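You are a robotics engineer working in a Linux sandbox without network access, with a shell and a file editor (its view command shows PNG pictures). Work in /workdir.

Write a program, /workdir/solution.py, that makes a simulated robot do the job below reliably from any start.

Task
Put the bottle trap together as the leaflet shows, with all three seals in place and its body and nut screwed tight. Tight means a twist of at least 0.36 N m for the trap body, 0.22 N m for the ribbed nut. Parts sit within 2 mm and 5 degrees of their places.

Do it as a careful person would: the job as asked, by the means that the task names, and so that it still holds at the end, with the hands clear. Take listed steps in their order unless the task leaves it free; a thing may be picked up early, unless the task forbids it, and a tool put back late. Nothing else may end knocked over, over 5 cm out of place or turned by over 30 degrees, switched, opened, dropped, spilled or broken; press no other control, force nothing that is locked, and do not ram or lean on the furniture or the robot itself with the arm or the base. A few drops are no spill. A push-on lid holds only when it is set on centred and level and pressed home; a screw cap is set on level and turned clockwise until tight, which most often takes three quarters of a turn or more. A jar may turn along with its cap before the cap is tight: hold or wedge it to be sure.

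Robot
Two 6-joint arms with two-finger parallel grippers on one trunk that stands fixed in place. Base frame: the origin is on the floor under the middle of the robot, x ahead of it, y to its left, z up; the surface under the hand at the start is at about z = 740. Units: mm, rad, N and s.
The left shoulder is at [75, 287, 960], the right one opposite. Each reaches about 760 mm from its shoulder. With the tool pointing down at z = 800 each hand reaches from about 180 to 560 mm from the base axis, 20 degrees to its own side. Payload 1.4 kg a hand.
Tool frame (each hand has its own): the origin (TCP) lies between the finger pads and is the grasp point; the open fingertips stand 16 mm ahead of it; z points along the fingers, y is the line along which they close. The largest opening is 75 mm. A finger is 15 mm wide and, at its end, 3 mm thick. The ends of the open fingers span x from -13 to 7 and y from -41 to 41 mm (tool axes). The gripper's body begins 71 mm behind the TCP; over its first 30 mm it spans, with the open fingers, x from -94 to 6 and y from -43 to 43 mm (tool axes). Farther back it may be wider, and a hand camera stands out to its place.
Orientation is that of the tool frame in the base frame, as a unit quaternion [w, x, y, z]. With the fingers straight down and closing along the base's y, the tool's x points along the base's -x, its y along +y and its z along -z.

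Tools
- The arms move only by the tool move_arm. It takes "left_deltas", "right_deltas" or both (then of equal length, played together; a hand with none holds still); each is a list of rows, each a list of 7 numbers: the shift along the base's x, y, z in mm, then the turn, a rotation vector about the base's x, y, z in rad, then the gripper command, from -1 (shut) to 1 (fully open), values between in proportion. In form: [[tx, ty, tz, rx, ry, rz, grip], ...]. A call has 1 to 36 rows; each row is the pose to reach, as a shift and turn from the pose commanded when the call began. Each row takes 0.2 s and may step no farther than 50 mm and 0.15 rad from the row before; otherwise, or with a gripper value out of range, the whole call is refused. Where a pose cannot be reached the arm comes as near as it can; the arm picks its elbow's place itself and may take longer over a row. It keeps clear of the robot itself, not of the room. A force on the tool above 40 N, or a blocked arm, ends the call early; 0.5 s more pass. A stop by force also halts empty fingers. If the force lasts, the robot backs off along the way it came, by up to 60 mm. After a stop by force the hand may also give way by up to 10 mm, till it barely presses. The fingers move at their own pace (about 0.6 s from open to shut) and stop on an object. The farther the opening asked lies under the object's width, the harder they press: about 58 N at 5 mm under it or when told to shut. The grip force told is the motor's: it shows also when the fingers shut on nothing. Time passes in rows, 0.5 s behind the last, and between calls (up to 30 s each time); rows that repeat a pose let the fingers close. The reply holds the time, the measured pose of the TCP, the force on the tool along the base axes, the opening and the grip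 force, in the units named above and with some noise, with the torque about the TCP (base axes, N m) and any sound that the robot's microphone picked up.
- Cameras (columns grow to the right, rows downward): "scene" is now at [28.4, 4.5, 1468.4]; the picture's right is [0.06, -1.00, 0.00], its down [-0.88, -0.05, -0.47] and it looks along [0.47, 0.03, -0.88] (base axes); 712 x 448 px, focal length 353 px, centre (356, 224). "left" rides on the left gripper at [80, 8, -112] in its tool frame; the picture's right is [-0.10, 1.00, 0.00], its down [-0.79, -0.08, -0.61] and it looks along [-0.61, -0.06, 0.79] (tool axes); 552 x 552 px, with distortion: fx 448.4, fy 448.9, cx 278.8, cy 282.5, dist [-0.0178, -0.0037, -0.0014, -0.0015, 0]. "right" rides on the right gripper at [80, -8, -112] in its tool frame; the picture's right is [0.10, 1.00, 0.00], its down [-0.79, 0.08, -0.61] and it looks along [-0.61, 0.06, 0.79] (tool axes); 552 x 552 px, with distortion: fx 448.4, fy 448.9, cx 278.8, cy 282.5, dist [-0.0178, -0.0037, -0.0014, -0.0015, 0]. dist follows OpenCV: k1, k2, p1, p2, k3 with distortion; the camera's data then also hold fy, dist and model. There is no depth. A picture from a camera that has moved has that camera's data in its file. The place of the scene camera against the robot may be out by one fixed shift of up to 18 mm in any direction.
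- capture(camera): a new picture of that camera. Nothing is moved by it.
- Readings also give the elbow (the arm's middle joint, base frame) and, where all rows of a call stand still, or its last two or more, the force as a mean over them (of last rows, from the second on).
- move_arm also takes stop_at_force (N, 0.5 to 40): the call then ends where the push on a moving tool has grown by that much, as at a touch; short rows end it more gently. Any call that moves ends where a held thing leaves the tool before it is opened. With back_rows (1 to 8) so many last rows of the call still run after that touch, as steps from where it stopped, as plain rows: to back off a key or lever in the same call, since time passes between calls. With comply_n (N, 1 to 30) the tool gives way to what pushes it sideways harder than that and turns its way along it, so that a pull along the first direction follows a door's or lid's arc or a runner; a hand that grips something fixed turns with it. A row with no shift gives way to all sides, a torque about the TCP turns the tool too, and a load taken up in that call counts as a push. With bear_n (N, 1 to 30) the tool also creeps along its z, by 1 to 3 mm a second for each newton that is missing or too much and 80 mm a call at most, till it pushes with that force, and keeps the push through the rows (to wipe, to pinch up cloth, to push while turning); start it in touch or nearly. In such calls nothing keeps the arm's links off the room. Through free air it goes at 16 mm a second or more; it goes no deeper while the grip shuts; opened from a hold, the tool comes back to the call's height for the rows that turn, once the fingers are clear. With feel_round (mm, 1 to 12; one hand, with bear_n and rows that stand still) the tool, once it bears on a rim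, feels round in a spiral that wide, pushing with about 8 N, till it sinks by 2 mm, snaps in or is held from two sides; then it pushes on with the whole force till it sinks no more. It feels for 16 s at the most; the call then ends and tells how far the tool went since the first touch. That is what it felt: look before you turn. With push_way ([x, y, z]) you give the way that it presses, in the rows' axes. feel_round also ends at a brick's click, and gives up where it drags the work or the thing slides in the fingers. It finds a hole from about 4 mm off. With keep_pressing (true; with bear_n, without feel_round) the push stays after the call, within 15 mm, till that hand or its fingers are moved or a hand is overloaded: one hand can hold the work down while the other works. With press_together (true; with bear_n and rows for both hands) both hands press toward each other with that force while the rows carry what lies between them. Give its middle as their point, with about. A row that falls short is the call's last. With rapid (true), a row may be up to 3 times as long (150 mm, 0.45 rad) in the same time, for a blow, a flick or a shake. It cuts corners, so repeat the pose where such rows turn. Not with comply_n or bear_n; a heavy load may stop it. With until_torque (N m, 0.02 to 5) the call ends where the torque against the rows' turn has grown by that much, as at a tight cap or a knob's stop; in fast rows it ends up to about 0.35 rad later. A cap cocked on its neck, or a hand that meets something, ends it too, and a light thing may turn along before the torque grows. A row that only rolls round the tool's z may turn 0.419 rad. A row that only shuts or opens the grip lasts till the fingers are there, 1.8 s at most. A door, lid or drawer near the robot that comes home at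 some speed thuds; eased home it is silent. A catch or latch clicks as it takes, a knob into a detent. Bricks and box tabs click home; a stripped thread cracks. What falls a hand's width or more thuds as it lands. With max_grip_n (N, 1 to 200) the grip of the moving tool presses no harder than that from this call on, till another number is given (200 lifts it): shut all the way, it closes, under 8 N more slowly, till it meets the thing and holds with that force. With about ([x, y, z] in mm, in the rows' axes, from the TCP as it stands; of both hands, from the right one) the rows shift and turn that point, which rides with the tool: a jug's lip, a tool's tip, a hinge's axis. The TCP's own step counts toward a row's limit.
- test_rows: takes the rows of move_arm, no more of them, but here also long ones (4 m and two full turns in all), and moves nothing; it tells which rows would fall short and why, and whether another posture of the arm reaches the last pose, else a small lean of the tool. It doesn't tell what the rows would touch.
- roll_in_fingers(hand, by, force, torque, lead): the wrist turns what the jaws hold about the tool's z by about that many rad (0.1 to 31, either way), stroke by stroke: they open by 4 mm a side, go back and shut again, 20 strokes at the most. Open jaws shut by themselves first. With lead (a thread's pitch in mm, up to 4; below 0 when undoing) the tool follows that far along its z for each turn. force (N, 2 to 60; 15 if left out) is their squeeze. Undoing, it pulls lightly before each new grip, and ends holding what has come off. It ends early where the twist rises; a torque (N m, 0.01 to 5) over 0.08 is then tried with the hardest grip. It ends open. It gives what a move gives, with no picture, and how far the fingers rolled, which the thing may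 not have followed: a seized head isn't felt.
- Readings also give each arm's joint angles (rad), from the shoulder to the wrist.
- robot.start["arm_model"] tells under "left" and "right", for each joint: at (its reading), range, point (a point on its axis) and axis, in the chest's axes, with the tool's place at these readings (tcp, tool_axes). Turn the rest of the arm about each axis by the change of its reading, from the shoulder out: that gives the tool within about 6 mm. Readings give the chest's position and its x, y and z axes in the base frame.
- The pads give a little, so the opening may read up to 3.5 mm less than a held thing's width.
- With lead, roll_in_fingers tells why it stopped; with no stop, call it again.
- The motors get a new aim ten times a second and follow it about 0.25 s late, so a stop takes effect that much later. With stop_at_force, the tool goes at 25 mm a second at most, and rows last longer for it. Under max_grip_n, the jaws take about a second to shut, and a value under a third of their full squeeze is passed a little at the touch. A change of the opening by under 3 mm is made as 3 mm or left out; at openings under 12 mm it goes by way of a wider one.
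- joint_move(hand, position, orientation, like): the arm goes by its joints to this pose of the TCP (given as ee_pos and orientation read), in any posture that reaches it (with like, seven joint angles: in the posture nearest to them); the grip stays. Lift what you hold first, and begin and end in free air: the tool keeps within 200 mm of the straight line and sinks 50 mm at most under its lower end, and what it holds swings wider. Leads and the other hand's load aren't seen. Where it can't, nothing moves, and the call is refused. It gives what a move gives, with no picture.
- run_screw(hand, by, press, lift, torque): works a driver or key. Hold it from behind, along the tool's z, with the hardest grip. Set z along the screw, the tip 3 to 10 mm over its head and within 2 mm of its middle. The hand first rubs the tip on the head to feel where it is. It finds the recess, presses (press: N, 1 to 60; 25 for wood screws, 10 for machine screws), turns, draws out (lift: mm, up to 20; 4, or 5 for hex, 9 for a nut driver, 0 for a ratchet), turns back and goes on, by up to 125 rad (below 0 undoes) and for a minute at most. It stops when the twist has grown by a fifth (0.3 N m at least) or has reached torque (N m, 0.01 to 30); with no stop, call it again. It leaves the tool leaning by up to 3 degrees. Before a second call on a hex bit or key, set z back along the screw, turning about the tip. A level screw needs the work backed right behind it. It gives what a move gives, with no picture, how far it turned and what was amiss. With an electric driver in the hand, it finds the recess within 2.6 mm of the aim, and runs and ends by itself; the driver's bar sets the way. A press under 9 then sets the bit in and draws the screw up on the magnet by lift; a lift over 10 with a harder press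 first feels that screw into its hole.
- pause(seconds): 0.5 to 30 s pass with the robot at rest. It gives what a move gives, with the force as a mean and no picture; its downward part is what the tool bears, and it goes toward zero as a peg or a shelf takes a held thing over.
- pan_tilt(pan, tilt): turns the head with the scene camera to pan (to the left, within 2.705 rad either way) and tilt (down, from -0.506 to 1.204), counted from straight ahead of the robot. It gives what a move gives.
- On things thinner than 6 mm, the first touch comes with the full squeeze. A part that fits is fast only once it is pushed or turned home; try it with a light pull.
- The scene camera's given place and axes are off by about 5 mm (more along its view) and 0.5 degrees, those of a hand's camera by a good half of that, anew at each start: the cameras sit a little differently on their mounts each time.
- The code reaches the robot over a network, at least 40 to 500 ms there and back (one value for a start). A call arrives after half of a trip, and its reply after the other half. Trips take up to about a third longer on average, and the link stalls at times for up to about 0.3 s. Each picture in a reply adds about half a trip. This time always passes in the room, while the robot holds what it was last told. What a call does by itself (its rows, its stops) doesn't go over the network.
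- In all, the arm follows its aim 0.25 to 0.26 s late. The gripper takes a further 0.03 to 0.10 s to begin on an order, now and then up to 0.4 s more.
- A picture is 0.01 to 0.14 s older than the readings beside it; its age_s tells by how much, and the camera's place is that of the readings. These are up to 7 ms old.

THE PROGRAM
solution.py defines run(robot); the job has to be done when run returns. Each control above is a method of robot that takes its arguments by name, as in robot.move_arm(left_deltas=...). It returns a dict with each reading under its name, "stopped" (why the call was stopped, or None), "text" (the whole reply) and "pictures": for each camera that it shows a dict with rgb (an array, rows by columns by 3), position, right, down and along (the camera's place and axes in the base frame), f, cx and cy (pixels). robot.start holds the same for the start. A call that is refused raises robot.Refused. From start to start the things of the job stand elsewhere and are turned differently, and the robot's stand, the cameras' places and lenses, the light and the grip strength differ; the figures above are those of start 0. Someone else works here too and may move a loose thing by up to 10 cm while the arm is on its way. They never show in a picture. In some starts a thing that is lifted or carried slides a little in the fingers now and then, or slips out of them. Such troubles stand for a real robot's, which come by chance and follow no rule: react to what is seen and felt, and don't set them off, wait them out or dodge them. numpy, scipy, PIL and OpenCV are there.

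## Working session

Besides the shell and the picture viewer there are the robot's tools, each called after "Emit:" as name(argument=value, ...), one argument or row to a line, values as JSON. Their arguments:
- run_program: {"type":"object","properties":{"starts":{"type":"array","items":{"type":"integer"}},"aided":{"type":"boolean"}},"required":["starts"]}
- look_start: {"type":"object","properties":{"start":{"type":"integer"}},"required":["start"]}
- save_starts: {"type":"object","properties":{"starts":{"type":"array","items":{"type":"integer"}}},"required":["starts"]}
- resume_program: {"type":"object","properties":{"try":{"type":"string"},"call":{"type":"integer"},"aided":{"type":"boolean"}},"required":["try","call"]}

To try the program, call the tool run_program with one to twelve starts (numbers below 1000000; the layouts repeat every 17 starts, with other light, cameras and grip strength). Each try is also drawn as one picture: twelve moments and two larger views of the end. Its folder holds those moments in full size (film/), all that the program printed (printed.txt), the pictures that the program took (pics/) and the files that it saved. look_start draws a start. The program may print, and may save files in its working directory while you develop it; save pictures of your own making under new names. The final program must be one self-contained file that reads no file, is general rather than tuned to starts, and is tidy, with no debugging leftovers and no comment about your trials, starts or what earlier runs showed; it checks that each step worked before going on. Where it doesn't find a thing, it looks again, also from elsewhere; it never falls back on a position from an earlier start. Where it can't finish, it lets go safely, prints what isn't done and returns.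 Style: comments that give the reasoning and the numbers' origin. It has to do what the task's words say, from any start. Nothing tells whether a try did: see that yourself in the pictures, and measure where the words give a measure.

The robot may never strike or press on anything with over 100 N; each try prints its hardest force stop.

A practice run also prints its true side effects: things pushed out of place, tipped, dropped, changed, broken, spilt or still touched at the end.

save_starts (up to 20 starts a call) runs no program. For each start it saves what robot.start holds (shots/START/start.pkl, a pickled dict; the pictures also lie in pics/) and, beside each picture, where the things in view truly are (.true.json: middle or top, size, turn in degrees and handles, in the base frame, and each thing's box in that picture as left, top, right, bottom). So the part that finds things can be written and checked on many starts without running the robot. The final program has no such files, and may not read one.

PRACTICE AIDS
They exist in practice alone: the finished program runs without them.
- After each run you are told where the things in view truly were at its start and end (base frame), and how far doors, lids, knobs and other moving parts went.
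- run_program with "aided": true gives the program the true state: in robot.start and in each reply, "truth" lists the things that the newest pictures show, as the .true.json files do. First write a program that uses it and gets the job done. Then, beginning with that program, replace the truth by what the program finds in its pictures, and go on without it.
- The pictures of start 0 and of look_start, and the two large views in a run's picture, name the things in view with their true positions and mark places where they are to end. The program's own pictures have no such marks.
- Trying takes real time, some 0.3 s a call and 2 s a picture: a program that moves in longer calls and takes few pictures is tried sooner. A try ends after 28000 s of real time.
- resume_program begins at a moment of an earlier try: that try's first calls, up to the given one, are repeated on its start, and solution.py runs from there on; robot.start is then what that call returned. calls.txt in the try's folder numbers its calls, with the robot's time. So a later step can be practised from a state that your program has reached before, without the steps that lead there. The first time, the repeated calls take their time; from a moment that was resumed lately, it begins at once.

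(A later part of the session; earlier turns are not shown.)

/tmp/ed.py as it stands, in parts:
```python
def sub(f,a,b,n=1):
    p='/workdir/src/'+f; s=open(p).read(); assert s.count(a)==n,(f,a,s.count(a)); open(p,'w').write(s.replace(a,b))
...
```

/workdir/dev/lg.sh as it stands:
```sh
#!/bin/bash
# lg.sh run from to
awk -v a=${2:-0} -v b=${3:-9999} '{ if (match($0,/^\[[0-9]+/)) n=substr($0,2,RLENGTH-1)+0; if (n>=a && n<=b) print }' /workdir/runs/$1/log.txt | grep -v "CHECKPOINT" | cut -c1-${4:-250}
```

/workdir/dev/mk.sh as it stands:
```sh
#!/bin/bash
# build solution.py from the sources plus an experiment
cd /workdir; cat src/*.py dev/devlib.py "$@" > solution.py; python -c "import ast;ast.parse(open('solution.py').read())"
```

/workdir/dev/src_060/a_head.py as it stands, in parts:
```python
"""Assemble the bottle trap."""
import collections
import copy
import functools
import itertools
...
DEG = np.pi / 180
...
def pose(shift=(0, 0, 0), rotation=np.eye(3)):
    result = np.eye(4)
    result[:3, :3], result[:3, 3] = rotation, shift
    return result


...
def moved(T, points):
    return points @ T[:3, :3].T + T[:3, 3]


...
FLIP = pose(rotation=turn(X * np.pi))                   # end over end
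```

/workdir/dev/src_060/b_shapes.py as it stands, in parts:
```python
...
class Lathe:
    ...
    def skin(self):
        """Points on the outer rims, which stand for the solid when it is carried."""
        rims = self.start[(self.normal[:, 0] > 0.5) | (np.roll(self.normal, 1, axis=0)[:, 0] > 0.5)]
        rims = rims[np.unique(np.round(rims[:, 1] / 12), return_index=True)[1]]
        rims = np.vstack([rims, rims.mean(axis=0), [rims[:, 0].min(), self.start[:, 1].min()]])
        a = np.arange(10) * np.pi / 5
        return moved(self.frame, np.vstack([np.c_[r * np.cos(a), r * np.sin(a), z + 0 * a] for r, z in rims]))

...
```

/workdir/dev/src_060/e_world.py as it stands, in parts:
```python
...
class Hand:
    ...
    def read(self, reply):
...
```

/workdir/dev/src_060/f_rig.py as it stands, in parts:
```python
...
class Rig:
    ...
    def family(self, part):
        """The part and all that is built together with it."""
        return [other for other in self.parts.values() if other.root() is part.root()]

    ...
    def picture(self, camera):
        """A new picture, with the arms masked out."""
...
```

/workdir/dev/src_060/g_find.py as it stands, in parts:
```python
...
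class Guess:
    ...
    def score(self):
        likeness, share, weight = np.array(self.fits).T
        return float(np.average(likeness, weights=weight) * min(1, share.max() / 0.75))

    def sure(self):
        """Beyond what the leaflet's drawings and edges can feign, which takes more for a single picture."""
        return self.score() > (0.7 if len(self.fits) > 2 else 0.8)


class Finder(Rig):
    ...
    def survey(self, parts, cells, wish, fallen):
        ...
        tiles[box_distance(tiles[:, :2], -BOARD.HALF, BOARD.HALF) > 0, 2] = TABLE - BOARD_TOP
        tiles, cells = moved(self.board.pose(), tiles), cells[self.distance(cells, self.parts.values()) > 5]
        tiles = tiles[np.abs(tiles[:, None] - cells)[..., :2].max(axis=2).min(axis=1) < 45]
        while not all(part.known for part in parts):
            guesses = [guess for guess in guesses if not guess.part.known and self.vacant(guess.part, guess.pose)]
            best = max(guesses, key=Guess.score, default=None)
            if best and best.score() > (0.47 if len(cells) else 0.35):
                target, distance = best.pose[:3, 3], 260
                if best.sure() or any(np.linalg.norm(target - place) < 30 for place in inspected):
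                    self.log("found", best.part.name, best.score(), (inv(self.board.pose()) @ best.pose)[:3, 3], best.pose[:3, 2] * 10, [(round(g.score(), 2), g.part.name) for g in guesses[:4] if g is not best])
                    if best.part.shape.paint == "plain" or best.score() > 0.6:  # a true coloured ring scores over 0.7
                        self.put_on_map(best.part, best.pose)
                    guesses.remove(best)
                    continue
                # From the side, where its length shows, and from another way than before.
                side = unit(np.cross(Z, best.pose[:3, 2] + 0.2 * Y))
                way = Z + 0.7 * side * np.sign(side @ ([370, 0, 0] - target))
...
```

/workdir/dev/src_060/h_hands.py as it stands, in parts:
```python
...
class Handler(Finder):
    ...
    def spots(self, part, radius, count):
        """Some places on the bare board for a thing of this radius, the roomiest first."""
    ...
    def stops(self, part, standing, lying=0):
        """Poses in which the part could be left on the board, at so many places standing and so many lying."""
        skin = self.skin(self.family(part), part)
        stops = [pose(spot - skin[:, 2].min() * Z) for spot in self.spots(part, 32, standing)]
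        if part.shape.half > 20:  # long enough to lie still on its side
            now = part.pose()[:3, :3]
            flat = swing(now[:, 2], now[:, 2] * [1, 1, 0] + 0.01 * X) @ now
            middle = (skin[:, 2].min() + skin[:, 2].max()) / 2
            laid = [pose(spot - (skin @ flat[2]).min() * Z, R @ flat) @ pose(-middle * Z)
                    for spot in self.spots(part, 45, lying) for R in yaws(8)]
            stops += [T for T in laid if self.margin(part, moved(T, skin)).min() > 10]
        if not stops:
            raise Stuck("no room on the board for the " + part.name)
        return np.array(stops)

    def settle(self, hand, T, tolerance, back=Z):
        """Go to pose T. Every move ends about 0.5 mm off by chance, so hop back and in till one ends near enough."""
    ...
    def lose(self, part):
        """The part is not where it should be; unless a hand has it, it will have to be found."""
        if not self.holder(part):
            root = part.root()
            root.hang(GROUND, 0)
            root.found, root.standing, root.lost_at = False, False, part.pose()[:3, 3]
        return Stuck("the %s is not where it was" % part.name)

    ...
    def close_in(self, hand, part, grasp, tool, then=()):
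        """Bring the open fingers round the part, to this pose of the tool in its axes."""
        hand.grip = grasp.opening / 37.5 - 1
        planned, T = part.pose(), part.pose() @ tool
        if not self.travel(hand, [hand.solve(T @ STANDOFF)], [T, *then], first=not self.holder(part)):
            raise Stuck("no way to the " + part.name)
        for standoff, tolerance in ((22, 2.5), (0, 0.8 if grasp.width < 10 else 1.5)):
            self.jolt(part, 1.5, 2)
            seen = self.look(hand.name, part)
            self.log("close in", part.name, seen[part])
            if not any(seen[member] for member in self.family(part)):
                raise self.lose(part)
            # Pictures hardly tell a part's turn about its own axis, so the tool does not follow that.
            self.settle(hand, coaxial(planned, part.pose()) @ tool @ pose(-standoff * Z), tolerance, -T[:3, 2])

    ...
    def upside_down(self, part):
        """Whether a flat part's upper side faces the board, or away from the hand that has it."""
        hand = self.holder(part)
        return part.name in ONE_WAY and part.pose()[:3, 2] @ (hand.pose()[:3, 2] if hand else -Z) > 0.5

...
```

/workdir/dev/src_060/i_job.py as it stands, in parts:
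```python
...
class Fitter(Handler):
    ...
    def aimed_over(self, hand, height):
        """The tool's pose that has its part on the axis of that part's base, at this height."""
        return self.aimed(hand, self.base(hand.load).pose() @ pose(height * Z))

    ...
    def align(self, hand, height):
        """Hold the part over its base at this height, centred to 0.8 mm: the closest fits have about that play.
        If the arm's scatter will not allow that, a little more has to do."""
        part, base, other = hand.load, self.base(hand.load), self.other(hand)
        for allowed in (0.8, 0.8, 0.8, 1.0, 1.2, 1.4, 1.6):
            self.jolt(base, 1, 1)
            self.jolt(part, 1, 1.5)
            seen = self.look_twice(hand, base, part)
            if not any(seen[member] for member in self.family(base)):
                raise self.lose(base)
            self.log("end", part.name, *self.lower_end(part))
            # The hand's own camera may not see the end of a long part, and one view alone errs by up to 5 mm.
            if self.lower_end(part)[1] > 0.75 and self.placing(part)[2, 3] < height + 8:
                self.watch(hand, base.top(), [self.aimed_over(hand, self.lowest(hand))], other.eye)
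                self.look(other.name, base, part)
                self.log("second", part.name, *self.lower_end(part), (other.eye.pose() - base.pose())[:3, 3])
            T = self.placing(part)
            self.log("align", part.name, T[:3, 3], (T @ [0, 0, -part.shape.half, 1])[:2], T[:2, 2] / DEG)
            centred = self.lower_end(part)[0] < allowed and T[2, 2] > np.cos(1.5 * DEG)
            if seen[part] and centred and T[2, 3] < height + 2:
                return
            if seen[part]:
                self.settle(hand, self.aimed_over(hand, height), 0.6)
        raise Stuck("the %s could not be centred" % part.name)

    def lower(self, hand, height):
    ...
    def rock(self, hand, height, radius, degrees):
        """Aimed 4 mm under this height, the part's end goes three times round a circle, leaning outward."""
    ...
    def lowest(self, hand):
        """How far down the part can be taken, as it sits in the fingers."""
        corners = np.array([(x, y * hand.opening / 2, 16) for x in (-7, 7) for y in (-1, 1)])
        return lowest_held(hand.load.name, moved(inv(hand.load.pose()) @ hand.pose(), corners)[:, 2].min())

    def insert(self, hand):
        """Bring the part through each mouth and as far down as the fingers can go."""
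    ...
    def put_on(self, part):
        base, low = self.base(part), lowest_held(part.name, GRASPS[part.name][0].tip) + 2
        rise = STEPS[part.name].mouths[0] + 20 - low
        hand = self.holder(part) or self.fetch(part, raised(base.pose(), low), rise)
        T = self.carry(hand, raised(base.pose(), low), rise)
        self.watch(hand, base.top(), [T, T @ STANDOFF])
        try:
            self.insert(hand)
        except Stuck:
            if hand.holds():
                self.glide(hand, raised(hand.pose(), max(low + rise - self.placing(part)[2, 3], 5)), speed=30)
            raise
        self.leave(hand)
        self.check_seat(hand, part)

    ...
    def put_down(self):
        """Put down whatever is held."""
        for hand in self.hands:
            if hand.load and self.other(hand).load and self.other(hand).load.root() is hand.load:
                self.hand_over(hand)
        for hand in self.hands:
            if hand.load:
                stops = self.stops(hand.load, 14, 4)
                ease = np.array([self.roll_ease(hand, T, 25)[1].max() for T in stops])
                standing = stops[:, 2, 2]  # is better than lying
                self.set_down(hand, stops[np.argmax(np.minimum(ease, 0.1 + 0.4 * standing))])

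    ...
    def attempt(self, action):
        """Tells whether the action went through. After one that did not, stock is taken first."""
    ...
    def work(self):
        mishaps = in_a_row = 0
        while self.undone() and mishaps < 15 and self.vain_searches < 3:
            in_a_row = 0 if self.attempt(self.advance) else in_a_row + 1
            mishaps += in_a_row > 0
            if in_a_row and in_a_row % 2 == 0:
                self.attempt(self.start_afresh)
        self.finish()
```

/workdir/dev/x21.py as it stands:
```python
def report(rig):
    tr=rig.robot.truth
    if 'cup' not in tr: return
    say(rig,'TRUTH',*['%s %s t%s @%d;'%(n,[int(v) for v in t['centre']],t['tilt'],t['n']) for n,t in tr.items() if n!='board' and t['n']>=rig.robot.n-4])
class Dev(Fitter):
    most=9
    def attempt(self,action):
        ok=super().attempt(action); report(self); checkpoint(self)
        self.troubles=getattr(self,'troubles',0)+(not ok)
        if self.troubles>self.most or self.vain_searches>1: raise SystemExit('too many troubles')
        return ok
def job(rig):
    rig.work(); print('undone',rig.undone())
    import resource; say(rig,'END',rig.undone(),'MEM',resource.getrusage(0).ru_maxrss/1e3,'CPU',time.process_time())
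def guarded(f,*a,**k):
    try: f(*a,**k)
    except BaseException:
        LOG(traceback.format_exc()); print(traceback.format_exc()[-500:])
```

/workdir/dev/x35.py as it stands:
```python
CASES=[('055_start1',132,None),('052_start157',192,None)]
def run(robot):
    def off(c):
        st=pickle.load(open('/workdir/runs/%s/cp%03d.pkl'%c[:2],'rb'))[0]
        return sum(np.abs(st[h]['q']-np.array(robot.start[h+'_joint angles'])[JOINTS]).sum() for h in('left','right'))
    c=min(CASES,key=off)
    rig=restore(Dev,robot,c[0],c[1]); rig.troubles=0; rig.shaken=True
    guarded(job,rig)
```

```bash
cd /workdir; cat > /tmp/e1.py <<'E'
exec(open('/tmp/ed.py').read())
sub('a_head.py','import collections\nimport copy','import collections\nimport contextlib\nimport copy')
sub('i_job.py','''        for allowed in (0.8, 0.8, 0.8, 1.0, 1.2, 1.4, 1.6):
''','''        for tries, allowed in enumerate((0.8, 0.8, 0.8, 1.0, 1.2, 1.4, 1.6)):
''')
sub('i_job.py','''                return
            if seen[part]:
                self.settle(hand, self.aimed_over(hand, height), 0.6)
''','''                return
            if tries and T[2, 2] < np.cos(6 * DEG):  # it does not follow the hand
                break
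            if seen[part]:
                self.settle(hand, self.aimed_over(hand, height), 0.6)
''')
sub('i_job.py','''            self.insert(hand)
            self.rock(hand, self.lowest(hand) - 2, 0, 6)
''','''            with contextlib.suppress(Stuck):  # it may drop off sooner
                self.insert(hand)
                self.rock(hand, self.lowest(hand) - 2, 0, 6)
''')
sub('h_hands.py','''            if not any(seen[member] for member in self.family(part)):
                raise self.lose(part)
            # Pictures hardly''','''            views = {seen[member] for member in self.family(part)} - {None}
            if views == {0}:  # one that is merely hidden behind another is left to the fingers to check
                raise self.lose(part)
            # Pictures hardly''')
sub('h_hands.py','''        skin = self.skin(self.family(part), part)
        stops = [pose(spot - skin[:, 2].min() * Z) for spot in self.spots(part, 32, standing)]
''','''        skin, up = self.skin(self.family(part), part), FLIP if self.upside_down(part) else np.eye(4)
        stops = [pose(spot - moved(up, skin)[:, 2].min() * Z) @ up for spot in self.spots(part, 32, standing)]
''')
sub('i_job.py','''                standing = stops[:, 2, 2]  # is better than lying
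''','''                standing = np.abs(stops[:, 2, 2])  # is better than lying
''')
sub('g_find.py','''    def sure(self):
        """Beyond what the leaflet's drawings and edges can feign, which takes more for a single picture."""
        return self.score() > (0.7 if len(self.fits) > 2 else 0.8)
''','''    def sure(self, guesses):
        """Well ahead of the other guesses for its part, and beyond what the leaflet's drawings and edges can feign,
        which takes more for a single picture."""
        rivals = [guess.score() + 0.12 for guess in guesses if guess.part is self.part and guess is not self]
        return self.score() > max([0.7 if len(self.fits) > 2 else 0.8, *rivals])
''')
sub('g_find.py','best.sure() or','best.sure(guesses) or')
sub('i_job.py','''            if in_a_row and in_a_row % 2 == 0:
                self.attempt(self.start_afresh)
''','''            if in_a_row and in_a_row % 2 == 0 and not self.attempt(self.start_afresh) and in_a_row > 2:
                self.attempt(self.let_go)
''')
E
python /tmp/e1.py; grep -n "any_roll" src/*.py; grep -h "found " runs/061*/log.txt | cut -c1-200 | head -70
```

```text
src/h_hands.py:83:    def any_roll(self, part, T):
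src/h_hands.py:95:            leaves = [leave.max(axis=1, keepdims=True) if self.any_roll(part, T) else leave
src/h_hands.py:246:        poses = target @ ROLLS[:None if self.any_roll(hand.load, target) else 1] @ inv(hand.load.pose()) @ hand.pose()
[15 41/110] found seal 0.91 [-115.   -49.8   10.2] [-0. -0. 10.] [(0.63, 'tube'), (0.54, 'cone'), (0.5, 'cone')]
[18 58/144] found tube 0.68 [   2.4 -112.3   48.1] [ 0.1 -0.  10. ] [(0.54, 'cone'), (0.5, 'cone')]
[20 68/173] found washer 0.92 [195.1 -50.3   9.9] [ 0.1 -0.2 10. ] [(0.84, 'cone')]
[20 68/173] found cone 0.84 [104.8 -49.9  12.3] [ 0.  0. 10.] []
[24 85/209] found pipe 0.7 [232.9  65.7  39.6] [-0.  0. 10.] [(0.35, 'nut'), (0.34, 'nut'), (0.34, 'nut')]
[29 103/231] found body 0.55 [-154.7   67.8   25.4] [-8.9 -4.5 -0.4] [(0.35, 'nut'), (0.34, 'nut'), (0.34, 'nut')]
[31 110/239] found nut 0.71 [ 258.  -110.2    8.6] [-0.4  0.1 10. ] [(0.43, 'cup'), (0.35, 'nut'), (0.34, 'nut')]
[36 124/253] found cup 0.69 [ 15.6 128.6  23.9] [-0.  0. 10.] []
[96 246/416] found body 0.56 [-125.2   31.    29.7] [-8.3 -5.3 -1.8] [(0.39, 'body')]
[227 548/942] found tube 0.67 [-18.6 -60.2  48.9] [-0.  0. 10.] []
[15 28/62] found seal 0.84 [-114.4  -49.1   10. ] [-0.   0.1 10. ] [(0.83, 'nut'), (0.59, 'seal'), (0.53, 'cup')]
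[15 28/62] found nut 0.83 [-196.1   -4.8    9.2] [-0.1  0.1 10. ] [(0.53, 'cup'), (0.38, 'pipe'), (0.37, 'cone')]
[18 43/99] found cone 0.9 [105.4 -50.5  11.9] [ 0.1  0.  10. ] [(0.8, 'washer'), (0.7, 'tube'), (0.66, 'body')]
[21 58/128] found washer 0.94 [195.4 -50.6  10.4] [ 0.  -0.1 10. ] [(0.7, 'tube'), (0.66, 'body'), (0.65, 'pipe')]
[23 66/152] found tube 0.73 [-43.6  45.8  49.8] [ 0. -0. 10.] [(0.65, 'pipe'), (0.56, 'body'), (0.44, 'tube')]
[25 75/169] found pipe 0.69 [266.7  66.8  40.5] [-0.1  0.  10. ] [(0.56, 'body'), (0.38, 'pipe'), (0.33, 'body')]
[27 82/186] found body 0.61 [-21.1 129.9  25.1] [-9.2 -4.   0.2] [(0.35, 'body')]
[29 89/195] found cup 0.74 [ -0.2 -58.8  26.9] [ 0.1  0.1 10. ] []
[247 529/967] found nut 0.82 [-195.2   -3.5    8.6] [-0.2 -0.1 10. ] [(0.39, 'nut')]
[261 552/993] found nut 0.83 [-172.9    2.7    8.6] [-0. -0. 10.] [(0.42, 'nut')]
[15 28/86] found seal 0.87 [-115.   -49.9   11.9] [-0.2 -0.3 10. ] [(0.63, 'pipe'), (0.62, 'body'), (0.53, 'cup')]
[21 58/167] found nut 0.68 [ 45.8 134.4   7. ] [ 0. -0. 10.] [(0.59, 'body'), (0.54, 'cup'), (0.39, 'nut')]
[21 58/167] found body 0.59 [-50.4 137.5  26.1] [-3.  -9.5 -0. ] [(0.54, 'cup'), (0.36, 'body'), (0.32, 'tube')]
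[23 66/186] found cup 0.65 [47.2 47.5 23.8] [ 0.1 -0.2 10. ] [(0.39, 'pipe'), (0.36, 'tube'), (0.32, 'tube')]
[25 72/203] found washer 0.9 [194.9 -50.2  11.8] [ 0.2 -0.1 10. ] [(0.88, 'cone'), (0.44, 'tube'), (0.39, 'pipe')]
[25 72/203] found cone 0.88 [105.4 -49.5  12. ] [ 0.1 -0.1 10. ] [(0.44, 'tube'), (0.39, 'pipe'), (0.38, 'pipe')]
[33 94/244] found tube 0.58 [-208.6  185.4   11.6] [10.   0.4  0.7] [(0.45, 'tube'), (0.44, 'tube'), (0.4, 'pipe')]
[37 105/258] found pipe 0.67 [  94.8 -193.1    7.3] [-10.   -0.    0.2] [(0.45, 'pipe')]
[75 175/362] found seal 0.93 [-60.6 -14.3   2.7] [ 0.  0. 10.] []
[150 306/567] found body 0.56 [ 89.2 -54.1  42. ] [-9.6 -2.1  1.8] []
[223 477/915] found cone 0.9 [118.8 -44.   11.4] [-0.  -4.8  8.8] [(0.67, 'cone'), (0.64, 'cone')]
[13 22/44] found seal 0.81 [-114.7  -49.7   10.4] [-0.  0. 10.] [(0.64, 'body'), (0.49, 'body'), (0.46, 'body')]
[15 33/75] found body 0.68 [-225.6  -74.3   32.5] [ 9.6  2.7 -0.5] [(0.4, 'tube'), (0.38, 'body'), (0.34, 'body')]
[17 43/92] found cone 0.87 [106.  -51.   10.2] [ 0.4 -0.  10. ] [(0.78, 'cup'), (0.57, 'nut'), (0.46, 'cone')]
[19 52/116] found cup 0.71 [17.3 65.3 24.8] [ 0. -0. 10.] [(0.4, 'tube'), (0.35, 'nut'), (0.3, 'nut')]
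[21 60/134] found washer 0.93 [194.9 -49.    9.5] [-0.1 -0.  10. ] [(0.72, 'nut'), (0.47, 'pipe'), (0.47, 'tube')]
[24 70/154] found nut 0.71 [ 136.3 -126.2    8. ] [-0.1  0.2 10. ] [(0.47, 'tube'), (0.4, 'tube'), (0.35, 'tube')]
[32 90/196] found tube 0.6 [-204.7  116.8   47.4] [-0. -0. 10.] [(0.4, 'tube'), (0.34, 'pipe'), (0.34, 'pipe')]
[36 100/216] found pipe 0.72 [ 22.  -88.8  39.9] [-0.1  0.1 10. ] [(0.34, 'pipe'), (0.32, 'pipe')]
[246 543/992] found cone 0.92 [-15.  -47.1   2.8] [-0.1  0.1 10. ] [(0.54, 'cone')]
[255 560/1012] found cone 0.84 [-15.6 -48.1   4.5] [ 0.3 -0.2 10. ] [(0.73, 'cone')]
[264 576/1031] found cone 0.86 [-15.6 -47.9   9.9] [ 1.4  0.4 -9.9] [(0.84, 'cone')]
[15 33/90] found tube 0.69 [-340.8   77.6    7.8] [-0.3 10.   0.8] [(0.52, 'tube'), (0.38, 'pipe'), (0.35, 'pipe')]
[17 44/110] found cone 0.91 [105.3 -49.9  12.9] [ 0.2  0.1 10. ] [(0.86, 'seal'), (0.73, 'pipe'), (0.66, 'body')]
[17 44/110] found seal 0.86 [-115.   -49.7   10.3] [-0.1 -0.  10. ] [(0.73, 'pipe'), (0.66, 'body'), (0.52, 'nut')]
[20 57/141] found pipe 0.72 [  7.5 -90.   40.1] [ 0. -0. 10.] [(0.66, 'body'), (0.34, 'body'), (0.32, 'nut')]
[22 66/164] found body 0.62 [-176.9   78.1   27.4] [-10.   -0.1  -0.3] [(0.33, 'body'), (0.32, 'nut')]
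[24 74/175] found washer 0.9 [195.2 -50.8  13.4] [ 0.4  0.2 10. ] [(0.7, 'nut'), (0.32, 'nut')]
[26 80/186] found nut 0.7 [237.8  87.6   9.7] [-0. -0. 10.] [(0.3, 'nut')]
[35 97/214] found cup 0.67 [ 75.7 104.6  27.4] [-0. -0. 10.] []
[97 215/405] found body 0.59 [-85.5 173.1  19.4] [ 9.2 -3.1 -2.3] [(0.41, 'body')]
[165 349/617] found body 0.57 [53.5 10.2 28.6] [-3.9 -9.2 -0.3] []
[195 412/719] found pipe 0.9 [  27.3 -146.7   15.7] [-9.4 -3.5 -0.3] [(0.48, 'pipe'), (0.34, 'pipe')]
[15 32/101] found seal 0.87 [-115.   -49.6   10.2] [-0.1 -0.1 10. ] [(0.68, 'pipe'), (0.65, 'cup'), (0.56, 'nut')]
[18 48/139] found pipe 0.7 [  -6.4 -126.    41.3] [ 0.  0. 10.] [(0.65, 'cup'), (0.4, 'body'), (0.37, 'body')]
[20 61/167] found cup 0.68 [-34.4  20.8  24.6] [ 0. -0. 10.] [(0.66, 'nut'), (0.4, 'body'), (0.37, 'body')]
[22 72/189] found nut 0.7 [-39.  144.    4.8] [ 3.2 -0.1  9.5] [(0.43, 'nut'), (0.4, 'body'), (0.37, 'body')]
[24 81/208] found washer 0.89 [195.  -50.7  13.2] [ 0.3  0.3 10. ] [(0.4, 'body'), (0.37, 'body'), (0.34, 'tube')]
[30 100/247] found tube 0.65 [211.8  78.5  50. ] [-0.1  0.1 10. ] [(0.43, 'body'), (0.38, 'body'), (0.31, 'cone')]
[32 106/255] found cone 0.82 [104.7 -49.4  11.9] [-0.   0.1 10. ] [(0.43, 'body'), (0.38, 'body')]
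[36 115/270] found body 0.58 [-297.9   86.3   23.3] [ 5.8  7.6 -2.9] [(0.33, 'body'), (0.3, 'body')]
[317 673/1212] found nut 0.65 [-42.7 168.1  -4.2] [-0.2  0.1 10. ] [(0.32, 'nut')]
[17 42/99] found cup 0.67 [-158.6  148.1   19.8] [ 3.6 -0.1  9.3] [(0.64, 'body'), (0.39, 'body'), (0.38, 'nut')]
[17 42/99] found body 0.64 [-263.4   55.6   24.6] [ 3.2 -9.5  0. ] [(0.39, 'body'), (0.33, 'tube'), (0.3, 'tube')]
[19 53/130] found cone 0.9 [106.6 -48.9  10.2] [-0.   0.1 10. ] [(0.88, 'seal'), (0.71, 'nut'), (0.45, 'nut')]
[19 53/130] found seal 0.88 [-115.   -49.6   10.1] [-0.1 -0.  10. ] [(0.71, 'nut'), (0.45, 'nut'), (0.43, 'pipe')]
[22 64/153] found nut 0.6 [ 37.8 138.2   7.2] [ 3.5 -0.3  9.4] [(0.58, 'pipe'), (0.55, 'nut'), (0.45, 'pipe')]
[25 76/172] found pipe 0.65 [-52.1  47.8  40.2] [ 0.1 -0.  10. ] [(0.43, 'pipe'), (0.37, 'tube'), (0.33, 'tube')]
[27 82/183] found washer 0.91 [194.9 -47.7   8. ] [-0.1 -0.  10. ] [(0.34, 'tube'), (0.31, 'tube'), (0.3, 'tube')]
[40 113/237] found tube 0.44 [  62.5 -184.4    7.2] [-9.8 -1.7  0.5] [(0.35, 'tube'), (0.31, 'tube'), (0.3, 'tube')]
```

```bash
cd /workdir; sed -i "1s/.*/CASES=[('061_start171',269,None),('061_start174',242,None)]/" dev/x35.py; dev/mk.sh dev/x21.py dev/x35.py; python dev/final.py /tmp/final.py | tail -5; ls runs/061_start171/cp*; sed -n 268,271p runs/061_start171/calls.txt | cut -c1-150
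```

```text
unused in edges {'step'}
unused in edges {'step', 'eye'}
unused in edges {'step', 'eye'}
2486 lines; over 120: []
runs/061_start171/cp011.pkl
runs/061_start171/cp036.pkl
runs/061_start171/cp052.pkl
runs/061_start171/cp068.pkl
runs/061_start171/cp076.pkl
runs/061_start171/cp080.pkl
runs/061_start171/cp090.pkl
runs/061_start171/cp096.pkl
runs/061_start171/cp138.pkl
runs/061_start171/cp151.pkl
runs/061_start171/cp195.pkl
runs/061_start171/cp204.pkl
runs/061_start171/cp215.pkl
runs/061_start171/cp227.pkl
runs/061_start171/cp269.pkl
runs/061_start171/cp329.pkl
runs/061_start171/cp332.pkl
runs/061_start171/cp336.pkl
runs/061_start171/cp337.pkl
runs/061_start171/cp338.pkl
runs/061_start171/cp339.pkl
runs/061_start171/cp340.pkl
runs/061_start171/cp341.pkl
268 610.1 s capture
269 610.9 s capture
270 615.6 s move_arm
271 615.9 s capture
```

Emit:
resume_program(
  try="061_start174",
  call=242,
  aided=true,
)

```text
start 174: the program ran to its end; ended at 958 s after 205 calls; force stops 0; side effects: none; picture: runs/062_start174/film.png
truly, at the start (base frame, mm): trap cup middle [513.0, 58.0, 777.0], turned -72.0 degrees; cup seal middle [410.0, 199.0, 761.0], turned -94.0 degrees; dip tube middle [583.0, 277.0, 798.0], turned -157.0 degrees; cone washer middle [394.0, -20.0, 763.0], turned -94.0 degrees; inlet pipe middle [360.0, 66.0, 791.0], turned -160.0 degrees; flat washer middle [388.0, -110.0, 761.0], turned -94.0 degrees; trap body middle [391.0, 322.0, 776.0], turned 107.0 degrees; ribbed nut middle [316.0, -46.0, 759.0], turned 156.0 degrees; trap parts board middle [451.0, 81.0, 752.0], turned -94.0 degrees
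truly, at the end (base frame, mm): trap cup middle [464.0, 141.0, 777.0], turned 22.0 degrees; cone washer middle [464.0, 141.0, 877.0], turned -126.0 degrees; inlet pipe middle [464.0, 141.0, 906.0], turned -157.0 degrees; flat washer middle [464.0, 141.0, 944.0], turned -31.0 degrees; trap body middle [451.0, 142.0, 836.0], turned 174.0 degrees; ribbed nut middle [464.0, 141.0, 875.0], turned -9.0 degrees; trap parts board middle [451.0, 81.0, 752.0], turned -94.0 degrees
undone []
```

Emit:
resume_program(
  try="061_start171",
  call=269,
  aided=true,
)

```text
start 171: the program ran to its end; ended at 982 s after 179 calls; force stops 0; side effects: none; picture: runs/063_start171/film.png
truly, at the start (base frame, mm): trap cup middle [474.0, -28.0, 777.0], turned -57.0 degrees; cup seal middle [283.0, 85.0, 761.0], turned -84.0 degrees; dip tube middle [234.0, -38.0, 798.0], turned 170.0 degrees; cone washer middle [307.0, -134.0, 763.0], turned -84.0 degrees; inlet pipe middle [436.0, -248.0, 791.0], turned -157.0 degrees; flat washer middle [317.0, -224.0, 761.0], turned -84.0 degrees; trap body middle [404.0, 124.0, 779.0], turned -63.0 degrees; ribbed nut middle [264.0, -293.0, 759.0], turned 14.0 degrees; trap parts board middle [345.0, -24.0, 752.0], turned -84.0 degrees; trap leaflet middle [673.0, -15.0, 873.0], turned -83.0 degrees
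truly, at the end (base frame, mm): trap cup middle [260.0, 15.0, 777.0], turned -17.0 degrees; cup seal middle [260.0, 14.0, 794.0], turned 28.0 degrees; inlet pipe middle [259.0, 15.0, 906.0], turned -113.0 degrees; flat washer middle [260.0, 16.0, 944.0], turned -119.0 degrees; trap body middle [273.0, 15.0, 836.0], turned 2.0 degrees; ribbed nut middle [260.0, 15.0, 875.0], turned -41.0 degrees; trap parts board middle [345.0, -24.0, 752.0], turned -84.0 degrees; red tape gun middle [340.0, 694.0, 769.0], turned 10.0 degrees
undone []
```

```bash
cd /workdir; cp -r src dev/src_063; dev/lg.sh 062_start174 0 30 170 | grep -v TRUTH | head -30; echo; dev/lg.sh 063_start171 0 75 170 | grep -v "TRUTH\|looks\|outlet" | head -60
```

```text
(no output)
```

```bash
cd /workdir; ls runs/062_start174 | head; grep -v "TRUTH\|looks\|outlet\|CHECKP" runs/062_start174/log.txt | head -24 | cut -c1-170; echo;  grep -v "TRUTH\|looks\|outlet\|CHECKP" runs/063_start171/log.txt | head -50 | cut -c1-170; grep TROUBLE runs/06[23]*/log.txt
```

```text
calls.txt
cp246.pkl
cp276.pkl
cp301.pkl
cp315.pkl
cp358.pkl
cp366.pkl
cp415.pkl
cp446.pkl
cp447.pkl
[246 543/5] snapshot [  7.  -84.7  15. ] 370 43 left
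[246 543/6] found cone 0.92 [-15.  -47.1   2.9] [-0.1  0.1 10. ] [(0.51, 'cone')]
[246 543/6] plan cone 1.0 left tilt 0.0
[248 548/10] close in cone 0.72
[251 552/14] close in cone None
[255 560/19] clasp cone 5.7 21.9
[257 562/23] held cone [ 0.5  0.2 -0.8 -1.7 -1.2 -0.1]
[257 562/23] carry cone 1.0
[262 574/40] end cone 0.8 0.32
[262 574/40] align cone [-0.4  0.6 66.6] [-0.5  0.6] [ 2.5 -0.5]
[269 584/58] end cone 0.77 0.29
[269 584/58] align cone [ 0.4  0.6 49.5] [0.4 0.7] [-0.7 -0.1]
[270 588/60] lower cone 41.96 [-0.8  0.2 41.3] [-4.3  0.1 -1. ]
[274 593/66] clings cone 0.01
[276 593/68] seat cone 0.94 [-0.1  0.6 -0.3] [0.1 0. ]
[276 593/69] plan nut 1.0 left tilt 0.0
[279 603/74] close in nut 0.54
[281 606/77] close in nut 0.46
[283 610/80] clasp nut 52.6 26.7
[285 612/84] held nut [-1.5 -1.2 -2.1 -2.5  1.7  4. ]
[285 612/84] carry nut 1.0
[290 626/105] end nut 1.99 0.31
[290 626/105] align nut [-1.  -1.7 77.8] [-0.9 -1.8] [-0.5  0.3]
[295 633/114] end nut 0.44 0.29

[270 613/1] plan cone 1.0 right tilt 0.0
[272 616/5] close in cone 0.93
[274 619/8] close in cone 0.92
[277 626/17] clasp cone 5.8 20.7
[279 628/23] held cone [ 0.4  0.2  0.1 -0.6  0.  -0.1]
[279 628/23] carry cone 1.0
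[285 644/57] end cone 2.53 0.3
[285 644/57] align cone [ 1.8 -1.8 65.6] [ 1.8 -1.8] [0.3 0.9]
[291 652/70] end cone 0.46 0.28
[291 652/70] align cone [-0.5 -0.1 49.4] [-0.5 -0.1] [-0.5  0.7]
[292 656/72] lower cone 43.65 [-0.6 -0.1 43.3] [ 0.8  0.2 -0.5]
[296 660/77] clings cone 0.01
[298 660/81] seat cone 0.93 [-1.2  0.7 -0.1] [0.3 0.6]
[298 660/81] plan nut 1.0 right tilt 0.0
[300 667/85] close in nut 0.55
[302 670/89] close in nut 0.57
[304 674/92] clasp nut 53.2 26.5
[306 676/96] held nut [ 0.7  1.4  0.5  0.2  0.1 -9.3]
[306 676/96] carry nut 1.0
[312 691/119] end nut 4.31 0.3
[312 691/119] align nut [ 4.1  0.7 75.5] [4.3 0.7] [-1.1  0. ]
[319 701/130] end nut 1.32 0.29
[319 701/130] align nut [-1.2  0.5 59. ] [-1.2  0.4] [0.5 0.1]
[323 706/138] end nut 0.54 0.28
[323 706/138] align nut [-0.3 -0.4 58. ] [-0.3 -0.4] [ 0.2 -0.1]
[324 709/140] lower nut 49.19 [-1.   0.  50.9] [ 0.2 -0.9 -0.2]
[329 714/147] seat nut 0.58 [-0.1  0.1  0.2] [-0.  -0.4]
[332 722/152] close in nut 0.62
[334 725/155] close in nut 0.59
[336 730/158] clasp nut 53.0 51.1
[342 749/199] lifted nut 0.72 19.04 -0.75
[345 765/231] station [416.3  72.7 892.5] [-0.4 -0.8  0.5] 1.6
[347 768/238] close in cup 0.74
[349 771/243] close in cup 0.63
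[351 776/250] clasp cup 54.8 51.2
[354 790/280] wind 234.91 0.02 0.06
[360 804/306] clasp nut 52.5 50.9
[363 817/334] wind 234.91 0.01 0.03
[369 831/361] clasp nut 52.5 50.7
[372 844/395] wind 236.06 -0.0 -0.01
[378 858/426] clasp nut 53.0 51.0
   TEXT 379 ['stopped in row 6 (right hand): the torque grew by the amount asked; the commanded pose is now the measured one']
[380 862/436] wind 32.09 0.32 0.39
[381 863/440] wind 34.38 0.39 0.43
[382 864/443] wind 35.52 0.47 0.5
[386 870/458] tight nut [-0.6 -0.4 36.2]
[387 870/459] wide cup 0.41 0.69 [ 5.4  1.8 -4.6 -0.9  0.5  4.6]
[388 870/464] home nut [ 0.1 -0.2 36.4]
[388 870/469] site [261.2  19.2 777. ] [200.] [200.] 17 20 2.86
[388 870/469] carry nut 1.0
```

```bash
cd /workdir; sed -n 50,106p src/a_head.py; cat src/c_vision.py
```

```text
    return np.r_[D[:3, 3], turn_of(D)]


def between(A, B, share):
    return A @ nudge(gap(A, B) * share)


def raised(T, height):
    return pose(height * Z) @ T


def adjoint(T):
    """Carries a nudge in T's own axes over to the axes that T is given in."""
    A = np.kron(np.eye(2), T[:3, :3])
    A[:3, 3:] = np.cross(T[:3, 3], T[:3, :3].T).T
    return A


def spread_of(shifts, degrees):
    """The covariance of a nudge with these standard deviations."""
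    return np.diag(np.r_[np.broadcast_to(shifts, 3), np.broadcast_to(degrees, 3) * DEG] ** 2)


def moved(T, points):
    return points @ T[:3, :3].T + T[:3, 3]


def unit(v):
    return v / np.maximum(np.linalg.norm(v, axis=-1, keepdims=True), 1e-9)


def angle_between(a, b):
    return float(np.arccos(np.clip(unit(a) @ unit(b), -1, 1)))


def box_distance(points, low, high):
    """From points to a box; negative inside it."""
    beyond = np.maximum(low - points, points - high)
    return np.sqrt(np.sum(np.maximum(beyond, 0) ** 2, axis=-1)) + np.minimum(beyond.max(axis=-1), 0)


def swing(a, b):
    """The smallest rotation that takes direction a to direction b."""
    axis = np.cross(a, b)
    if np.linalg.norm(axis) < 1e-9 and a @ b < 0:
        axis = np.cross(a, [0.6, 0.48, 0.64])
    return turn(unit(axis) * angle_between(a, b))


def yaws(count):
    return [turn(Z * 2 * np.pi * k / count) for k in range(count)]


ROLLS = np.array([pose(rotation=R) for R in yaws(24)])  # round a part's own axis, 15 degrees apart
FLIP = pose(rotation=turn(X * np.pi))                   # end over end


# ---------------------------------------------------------------------------------------------------------------
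# Fitting a shape's edges to a picture.

class Picture:
    """A picture without lens distortion, with the layers in which each paint stands out."""
    BINS = 8  # edge directions per half turn

    def __init__(self, data):
        self.f, self.centre = data["f"], np.array([data["cx"], data["cy"]]) - 0.5
        rgb = data["rgb"].astype(np.float32)
        if "dist" in data:
            given = np.array([[self.f, 0, self.centre[0]], [0, data["fy"], self.centre[1]], [0, 0, 1]])
            ideal = np.array([[self.f, 0, self.centre[0]], [0, self.f, self.centre[1]], [0, 0, 1]])
            maps = cv2.initUndistortRectifyMap(given, np.array(data["dist"]), None, ideal, rgb.shape[1::-1],
                                               cv2.CV_32FC1)
            rgb = cv2.remap(rgb, *maps, cv2.INTER_CUBIC, borderMode=cv2.BORDER_REPLICATE)
        self.rgb = np.maximum(cv2.GaussianBlur(rgb, (0, 0), 0.7), 0)
        self.size = np.array(rgb.shape[1::-1])
        self.free = np.zeros(rgb.shape[:2], np.uint8)
        self.free[6:-6, 6:-6] = 1
        self.slopes, self.maps, self.small = {}, {}, None

    def coarse(self):
        """A copy at half size, in which edges are found from farther off."""
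        if self.small is None:
            self.small = copy.copy(self)
            self.small.f, self.small.centre, self.small.size = self.f / 2, self.centre / 2 - 0.25, self.size // 2
            self.small.rgb = cv2.resize(self.rgb, tuple(self.small.size), interpolation=cv2.INTER_AREA)
            self.small.free, self.small.slopes, self.small.maps = self.free[::2, ::2], {}, {}
        return self.small

    def project(self, points):
        return self.f * points[..., :2] / np.maximum(points[..., 2:], 1.0) + self.centre

    def cover(self, points, margin):
        """Leave out what the hull of these points (camera axes) hides, and a margin in pixels round it."""
        points = points[points[:, 2] > 5]
        if len(points) > 2:
            hull = cv2.convexHull(np.clip(self.project(points), -9000, 9000).round().astype(np.int32))
            cv2.fillConvexPoly(self.free, hull, 0)
            cv2.polylines(self.free, [hull], True, 0, 2 * margin)

    def shows(self, pixels):
        u, v = np.moveaxis(np.clip(pixels.round(), 0, self.size - 1).astype(int), -1, 0)
        return self.free[v, u] > 0

    def colours(self, pixels):
        u, v = np.clip(pixels, 0, self.size - 1).astype(int).T
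        return self.rgb[v, u]

    def slope(self, paint):
        """The gradient that points into a thing of this paint, relative to the brightness there, and the size
        at which it counts half: three times the picture's grain, and no less than a step of about 4 %."""
        if paint not in self.slopes:
            r, g, b = np.moveaxis(self.rgb, -1, 0)
            grey = (r + 2 * g + b) / 4
            level = cv2.GaussianBlur(grey, (0, 0), 2.0) + 25
            layers = {"plain": [grey, r - b], "black": [-r], "light": [g], "red": [r - 1.5 * g], "blue": [b - r],
                      "wood": [np.log((r + 8) / (b + 8)) * 100]}[paint]
            slopes = [np.dstack([cv2.Sobel(layer, cv2.CV_32F, 1 - k, k) / 8 for k in (0, 1)]) for layer in layers]
            slope = slopes[0]
            if len(slopes) > 1:  # add a change of colour to one of brightness, whichever way they point
                slope = slope + slopes[1] * np.sign(np.sum(slope * slopes[1], axis=2, keepdims=True)) * 0.7
            slope = slope / (100 if paint == "wood" else level[..., None])
            least = {"plain": 0.012, "black": 0.04, "light": 0.025, "red": 0.04, "blue": 0.04, "wood": 0.05}[paint]
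            self.slopes[paint] = slope, max(least, 3 * float(np.median(np.abs(slope[::5, ::5]))))
        return self.slopes[paint]

    def edge_map(self, paint):
        """Per direction, how clearly (in %) an edge runs within about 2 pixels, less what is usual round there."""
        if paint not in self.maps:
            slope, half = self.slope(paint)
            size = np.hypot(slope[..., 0], slope[..., 1])
            clear = size ** 2 / (size ** 2 + (1.5 * half) ** 2)
            layers = []
            for a in np.arange(self.BINS if paint == "plain" else 2 * self.BINS) * np.pi / self.BINS:
                facing = (slope @ np.float32([np.cos(a), np.sin(a)])) / (size + 1e-6)
                facing = np.abs(facing) if paint == "plain" else facing
                layer = clear * np.clip((facing - 0.88) / 0.09, 0, 1)
                layer = cv2.GaussianBlur(cv2.dilate(cv2.blur(layer, (2, 2)), np.ones((3, 3))), (0, 0), 1.2)
                layers.append(np.int8(100 * (layer - 0.6 * cv2.blur(layer, (21, 21))) * self.free))
            self.maps[paint] = np.array(layers)
        return self.maps[paint]

    def support(self, pixels, inward, paints):
        """The edge map's value for each edge point; pixels may have further axes in front."""
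        u, v = (np.clip(pixels[..., k] + 0.5, 0, self.size[k] - 1).astype(np.int32) for k in (0, 1))
        bins = np.round(np.arctan2(inward[:, 1], inward[:, 0]) * self.BINS / np.pi).astype(int)
        result = np.zeros(u.shape, np.float32)
        for paint in set(paints):
            mine, layers = paints == paint, self.edge_map(paint)
            result[..., mine] = layers[bins[mine] % len(layers), v[..., mine], u[..., mine]]
        return result / 100

    def peaks(self, pixels, inward, paints, reach):
        """Offsets along each normal at which an edge of the same direction crosses it, and how clear they are."""
        offsets = np.arange(-reach - 1, reach + 2, 1.0)
        along = inward[:, ::-1] * [1, -1]
        clear = np.zeros((len(pixels), len(offsets)))
        for paint in set(paints):
            mine = paints == paint
            slope, half = self.slope(paint)
            across = sideways = 0
            for shift in (-1.5, 0, 1.5):
                at = ((pixels + shift * along)[mine, None] + offsets[:, None] * inward[mine, None]).astype(np.float32)
                found = cv2.remap(slope, at[..., 0], at[..., 1], cv2.INTER_LINEAR)
                normal = np.sum(found * inward[mine, None], axis=2)
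                across = across + (np.abs(normal) if paint == "plain" else normal) / 3
                sideways = sideways + np.abs(np.sum(found * along[mine, None], axis=2)) / 3
            clear[mine] = np.where(across > 1.5 * sideways, across, 0) / half
        before, here, after = clear[:, :-2], clear[:, 1:-1], clear[:, 2:]
        fine = 0.5 * (before - after) / np.minimum(before - 2 * here + after, -1e-6)
        weight = np.where((here > before) & (here >= after), here ** 2 / (here ** 2 + 1), 0)
        best = np.argsort(-weight, axis=1)[:, :4]
        return (np.take_along_axis(offsets[1:-1] + np.clip(fine, -0.5, 0.5), best, axis=1),
                np.take_along_axis(weight, best, axis=1))


@functools.lru_cache(maxsize=600)
def edges_from(shape, direction, distance, focal_length):
    """Edges hardly change with the eye's place, so they are worked out once for each rounded one."""
    return shape.edges(unit(np.array(direction, float)) * distance, max(1.0, 4 * distance / focal_length))


class Outline:
    """A shape's visible edges in a picture at pose T (camera axes), and how they move when T is nudged."""

    def __init__(self, picture, shape, T, blockers=(), rough=False):
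        eye = inv(T)[:3, 3]
        distance = 400.0 if rough else 1.08 ** round(np.log(np.linalg.norm(eye)) / np.log(1.08))
        rows, paints = edges_from(shape, tuple(np.round(unit(eye) * (5 if rough else 30))), distance, round(picture.f))
        self.whole = len(rows)
        points = moved(T, rows[:, 0])
        keep = points[:, 2] > 30
        if not rough:
            keep &= picture.shows(picture.project(points))
        for other, place in blockers:
            nearest = np.linalg.norm(np.cross(unit(points), place[:3, 3]), axis=1)
            test = keep & (nearest < other.reach)
            if test.any():
                clear = points[test] - 0.7 * unit(points[test])
                keep[test] = ~other.cuts(moved(inv(place), clear), inv(place)[None, :3, 3])
        self.rows, self.paints, points = rows[keep], paints[keep], points[keep]
        self.pixels = picture.project(points)
        lens = np.zeros((len(points), 2, 3))
        lens[:, 0, 0] = lens[:, 1, 1] = 1
        lens[:, :, 2] = -points[:, :2] / points[:, 2:]
        lens = (lens * picture.f / points[:, 2:, None]) @ T[:3, :3]
        self.flow = np.concatenate([lens, np.cross(self.rows[:, :1], lens)], axis=2)
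        tangent, outward = (np.einsum("nij,nj->ni", lens, self.rows[:, k]) for k in (1, 2))
        self.inward = unit(tangent[:, ::-1] * [1, -1])
        self.inward[np.sum(self.inward * outward, axis=1) > 0] *= -1
        self.rate = np.einsum("ni,nij->nj", self.inward, self.flow)
        self.lengthwise = np.abs(self.rows[:, 1, 2]) > 0.5


def balanced(values, lengthwise):
    """The mean over a part's edge points, marked down if only its sides or only its rims fit, as straight lines do."""
    mean = values.mean(axis=-1)
    if min(lengthwise.mean(), 1 - lengthwise.mean()) < 0.1:
        return mean
    return 0.5 * mean + 0.5 * np.minimum(values[..., lengthwise].mean(axis=-1), values[..., ~lengthwise].mean(axis=-1))


class Fit:
    """A shape's pose in camera axes, fitted to the picture from a start, under a Gaussian prior."""
    PIXEL_NOISE = 0.8  # of one edge point; twice what is seen, because neighbours err alike

    def __init__(self, picture, shape, start, prior, spread, blockers=(), rounds=(6, 4, 3)):
        self.pose, self.quality, self.likeness, self.count, self.share = start, 0.0, 0.0, 0, 0.0
        self.info, self.pull, self.surprise = np.zeros((6, 6)), np.zeros(6), 0.0
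        self.points, self.borne_out = np.zeros((0, 3)), np.zeros(0)  # the shape's edge points, and how well each fits
        prior_info = np.linalg.inv(spread)
        for reach in rounds:
            outline = Outline(picture, shape, self.pose, blockers)
            self.count, self.share = len(outline.pixels), len(outline.pixels) / max(outline.whole, 1)
            if self.count < 12:
                self.quality = self.likeness = 0.0
                return
            offsets, clear = picture.peaks(outline.pixels, outline.inward, outline.paints, reach)
            home, d = gap(self.pose, prior), np.zeros(6)
            # Soft assignment of edges, with a tolerance that shrinks; 0.15 stands for "no edge here".
            for tolerance in np.geomspace(reach / 2, 0.8, 8):
                belief = clear * np.exp(-0.5 * ((offsets - (outline.rate @ d)[:, None]) / tolerance) ** 2)
                total = belief.sum(axis=1)
                target, weight = np.sum(belief * offsets, axis=1) / (total + 1e-9), total / (total + 0.15)
                weighted = outline.rate.T * weight / max(self.PIXEL_NOISE, tolerance) ** 2
                self.info = weighted @ outline.rate
                d = np.linalg.solve(self.info + prior_info, weighted @ target + prior_info @ home)
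            self.pull = weighted @ (target - outline.rate @ d)
            self.pose = self.pose @ nudge(d)
            self.points, self.borne_out = outline.rows[:, 0], belief.max(axis=1)
            self.quality = float(self.borne_out.mean())
        # Bare wood inside the outline speaks against it: there red is over twice blue, on the plastic it is not.
        red, _, blue = picture.colours(outline.pixels + 3 * outline.inward).T
        wood = np.mean((red > 2 * blue + 8) & (outline.paints == "plain"))
        self.likeness = float(balanced(self.borne_out, outline.lengthwise) * min(1, 1.25 - wood))
        home = gap(self.pose, prior)
        self.surprise = float(home @ prior_info @ home)


def match(picture, shape, prior, spread, blockers=()):
    """The best Fit within a prior. Where that leaves the edges several pixels of play, poses drawn from it are
    first tried against the edge maps, and the best ones bred, so that the fit starts at the right edges."""
    outline = Outline(picture, shape, prior, blockers)
    starts = [prior]
    if len(outline.pixels) >= 12:
        few = slice(None, None, len(outline.pixels) // 150 + 1)
        flow, root = outline.flow[few], np.linalg.cholesky(spread)
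        play = np.sqrt(np.mean(np.sum((flow @ root) ** 2, axis=(1, 2))))
        if play > 1.5:
            random = np.random.default_rng(0)
            draws = 1.3 * random.standard_normal((int(np.clip(12 * play ** 2, 400, 8000)), 6))
            for scatter in (6, 3, 1.5, 0):
                pixels = outline.pixels[few] + np.moveaxis(flow @ root @ draws.T, 2, 0)
                score = picture.support(pixels, outline.inward[few], outline.paints[few]).mean(axis=1)
                draws = draws[np.argsort(0.004 * np.sum(draws ** 2, axis=1) - score)[:40]]
                if scatter:
                    children = np.repeat(draws, 20, axis=0)
                    children += min(0.7, scatter / play) * random.standard_normal(children.shape)
                    draws = np.vstack([draws, children])
            chosen = [np.zeros(6)]
            for draw in draws:
                apart = [np.sqrt(np.mean((outline.rate @ root @ (draw - other)) ** 2)) for other in chosen]
                if min(apart) > 2 and len(chosen) < 4:
                    chosen.append(draw)
            starts = [prior @ nudge(root @ draw) for draw in chosen]
    fits = [Fit(picture, shape, start, prior, spread, blockers) for start in starts]
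    most = max(fit.count for fit in fits) + 1
    return max(fits, key=lambda fit: fit.quality * np.sqrt(fit.count / most) - 0.003 * fit.surprise)
```

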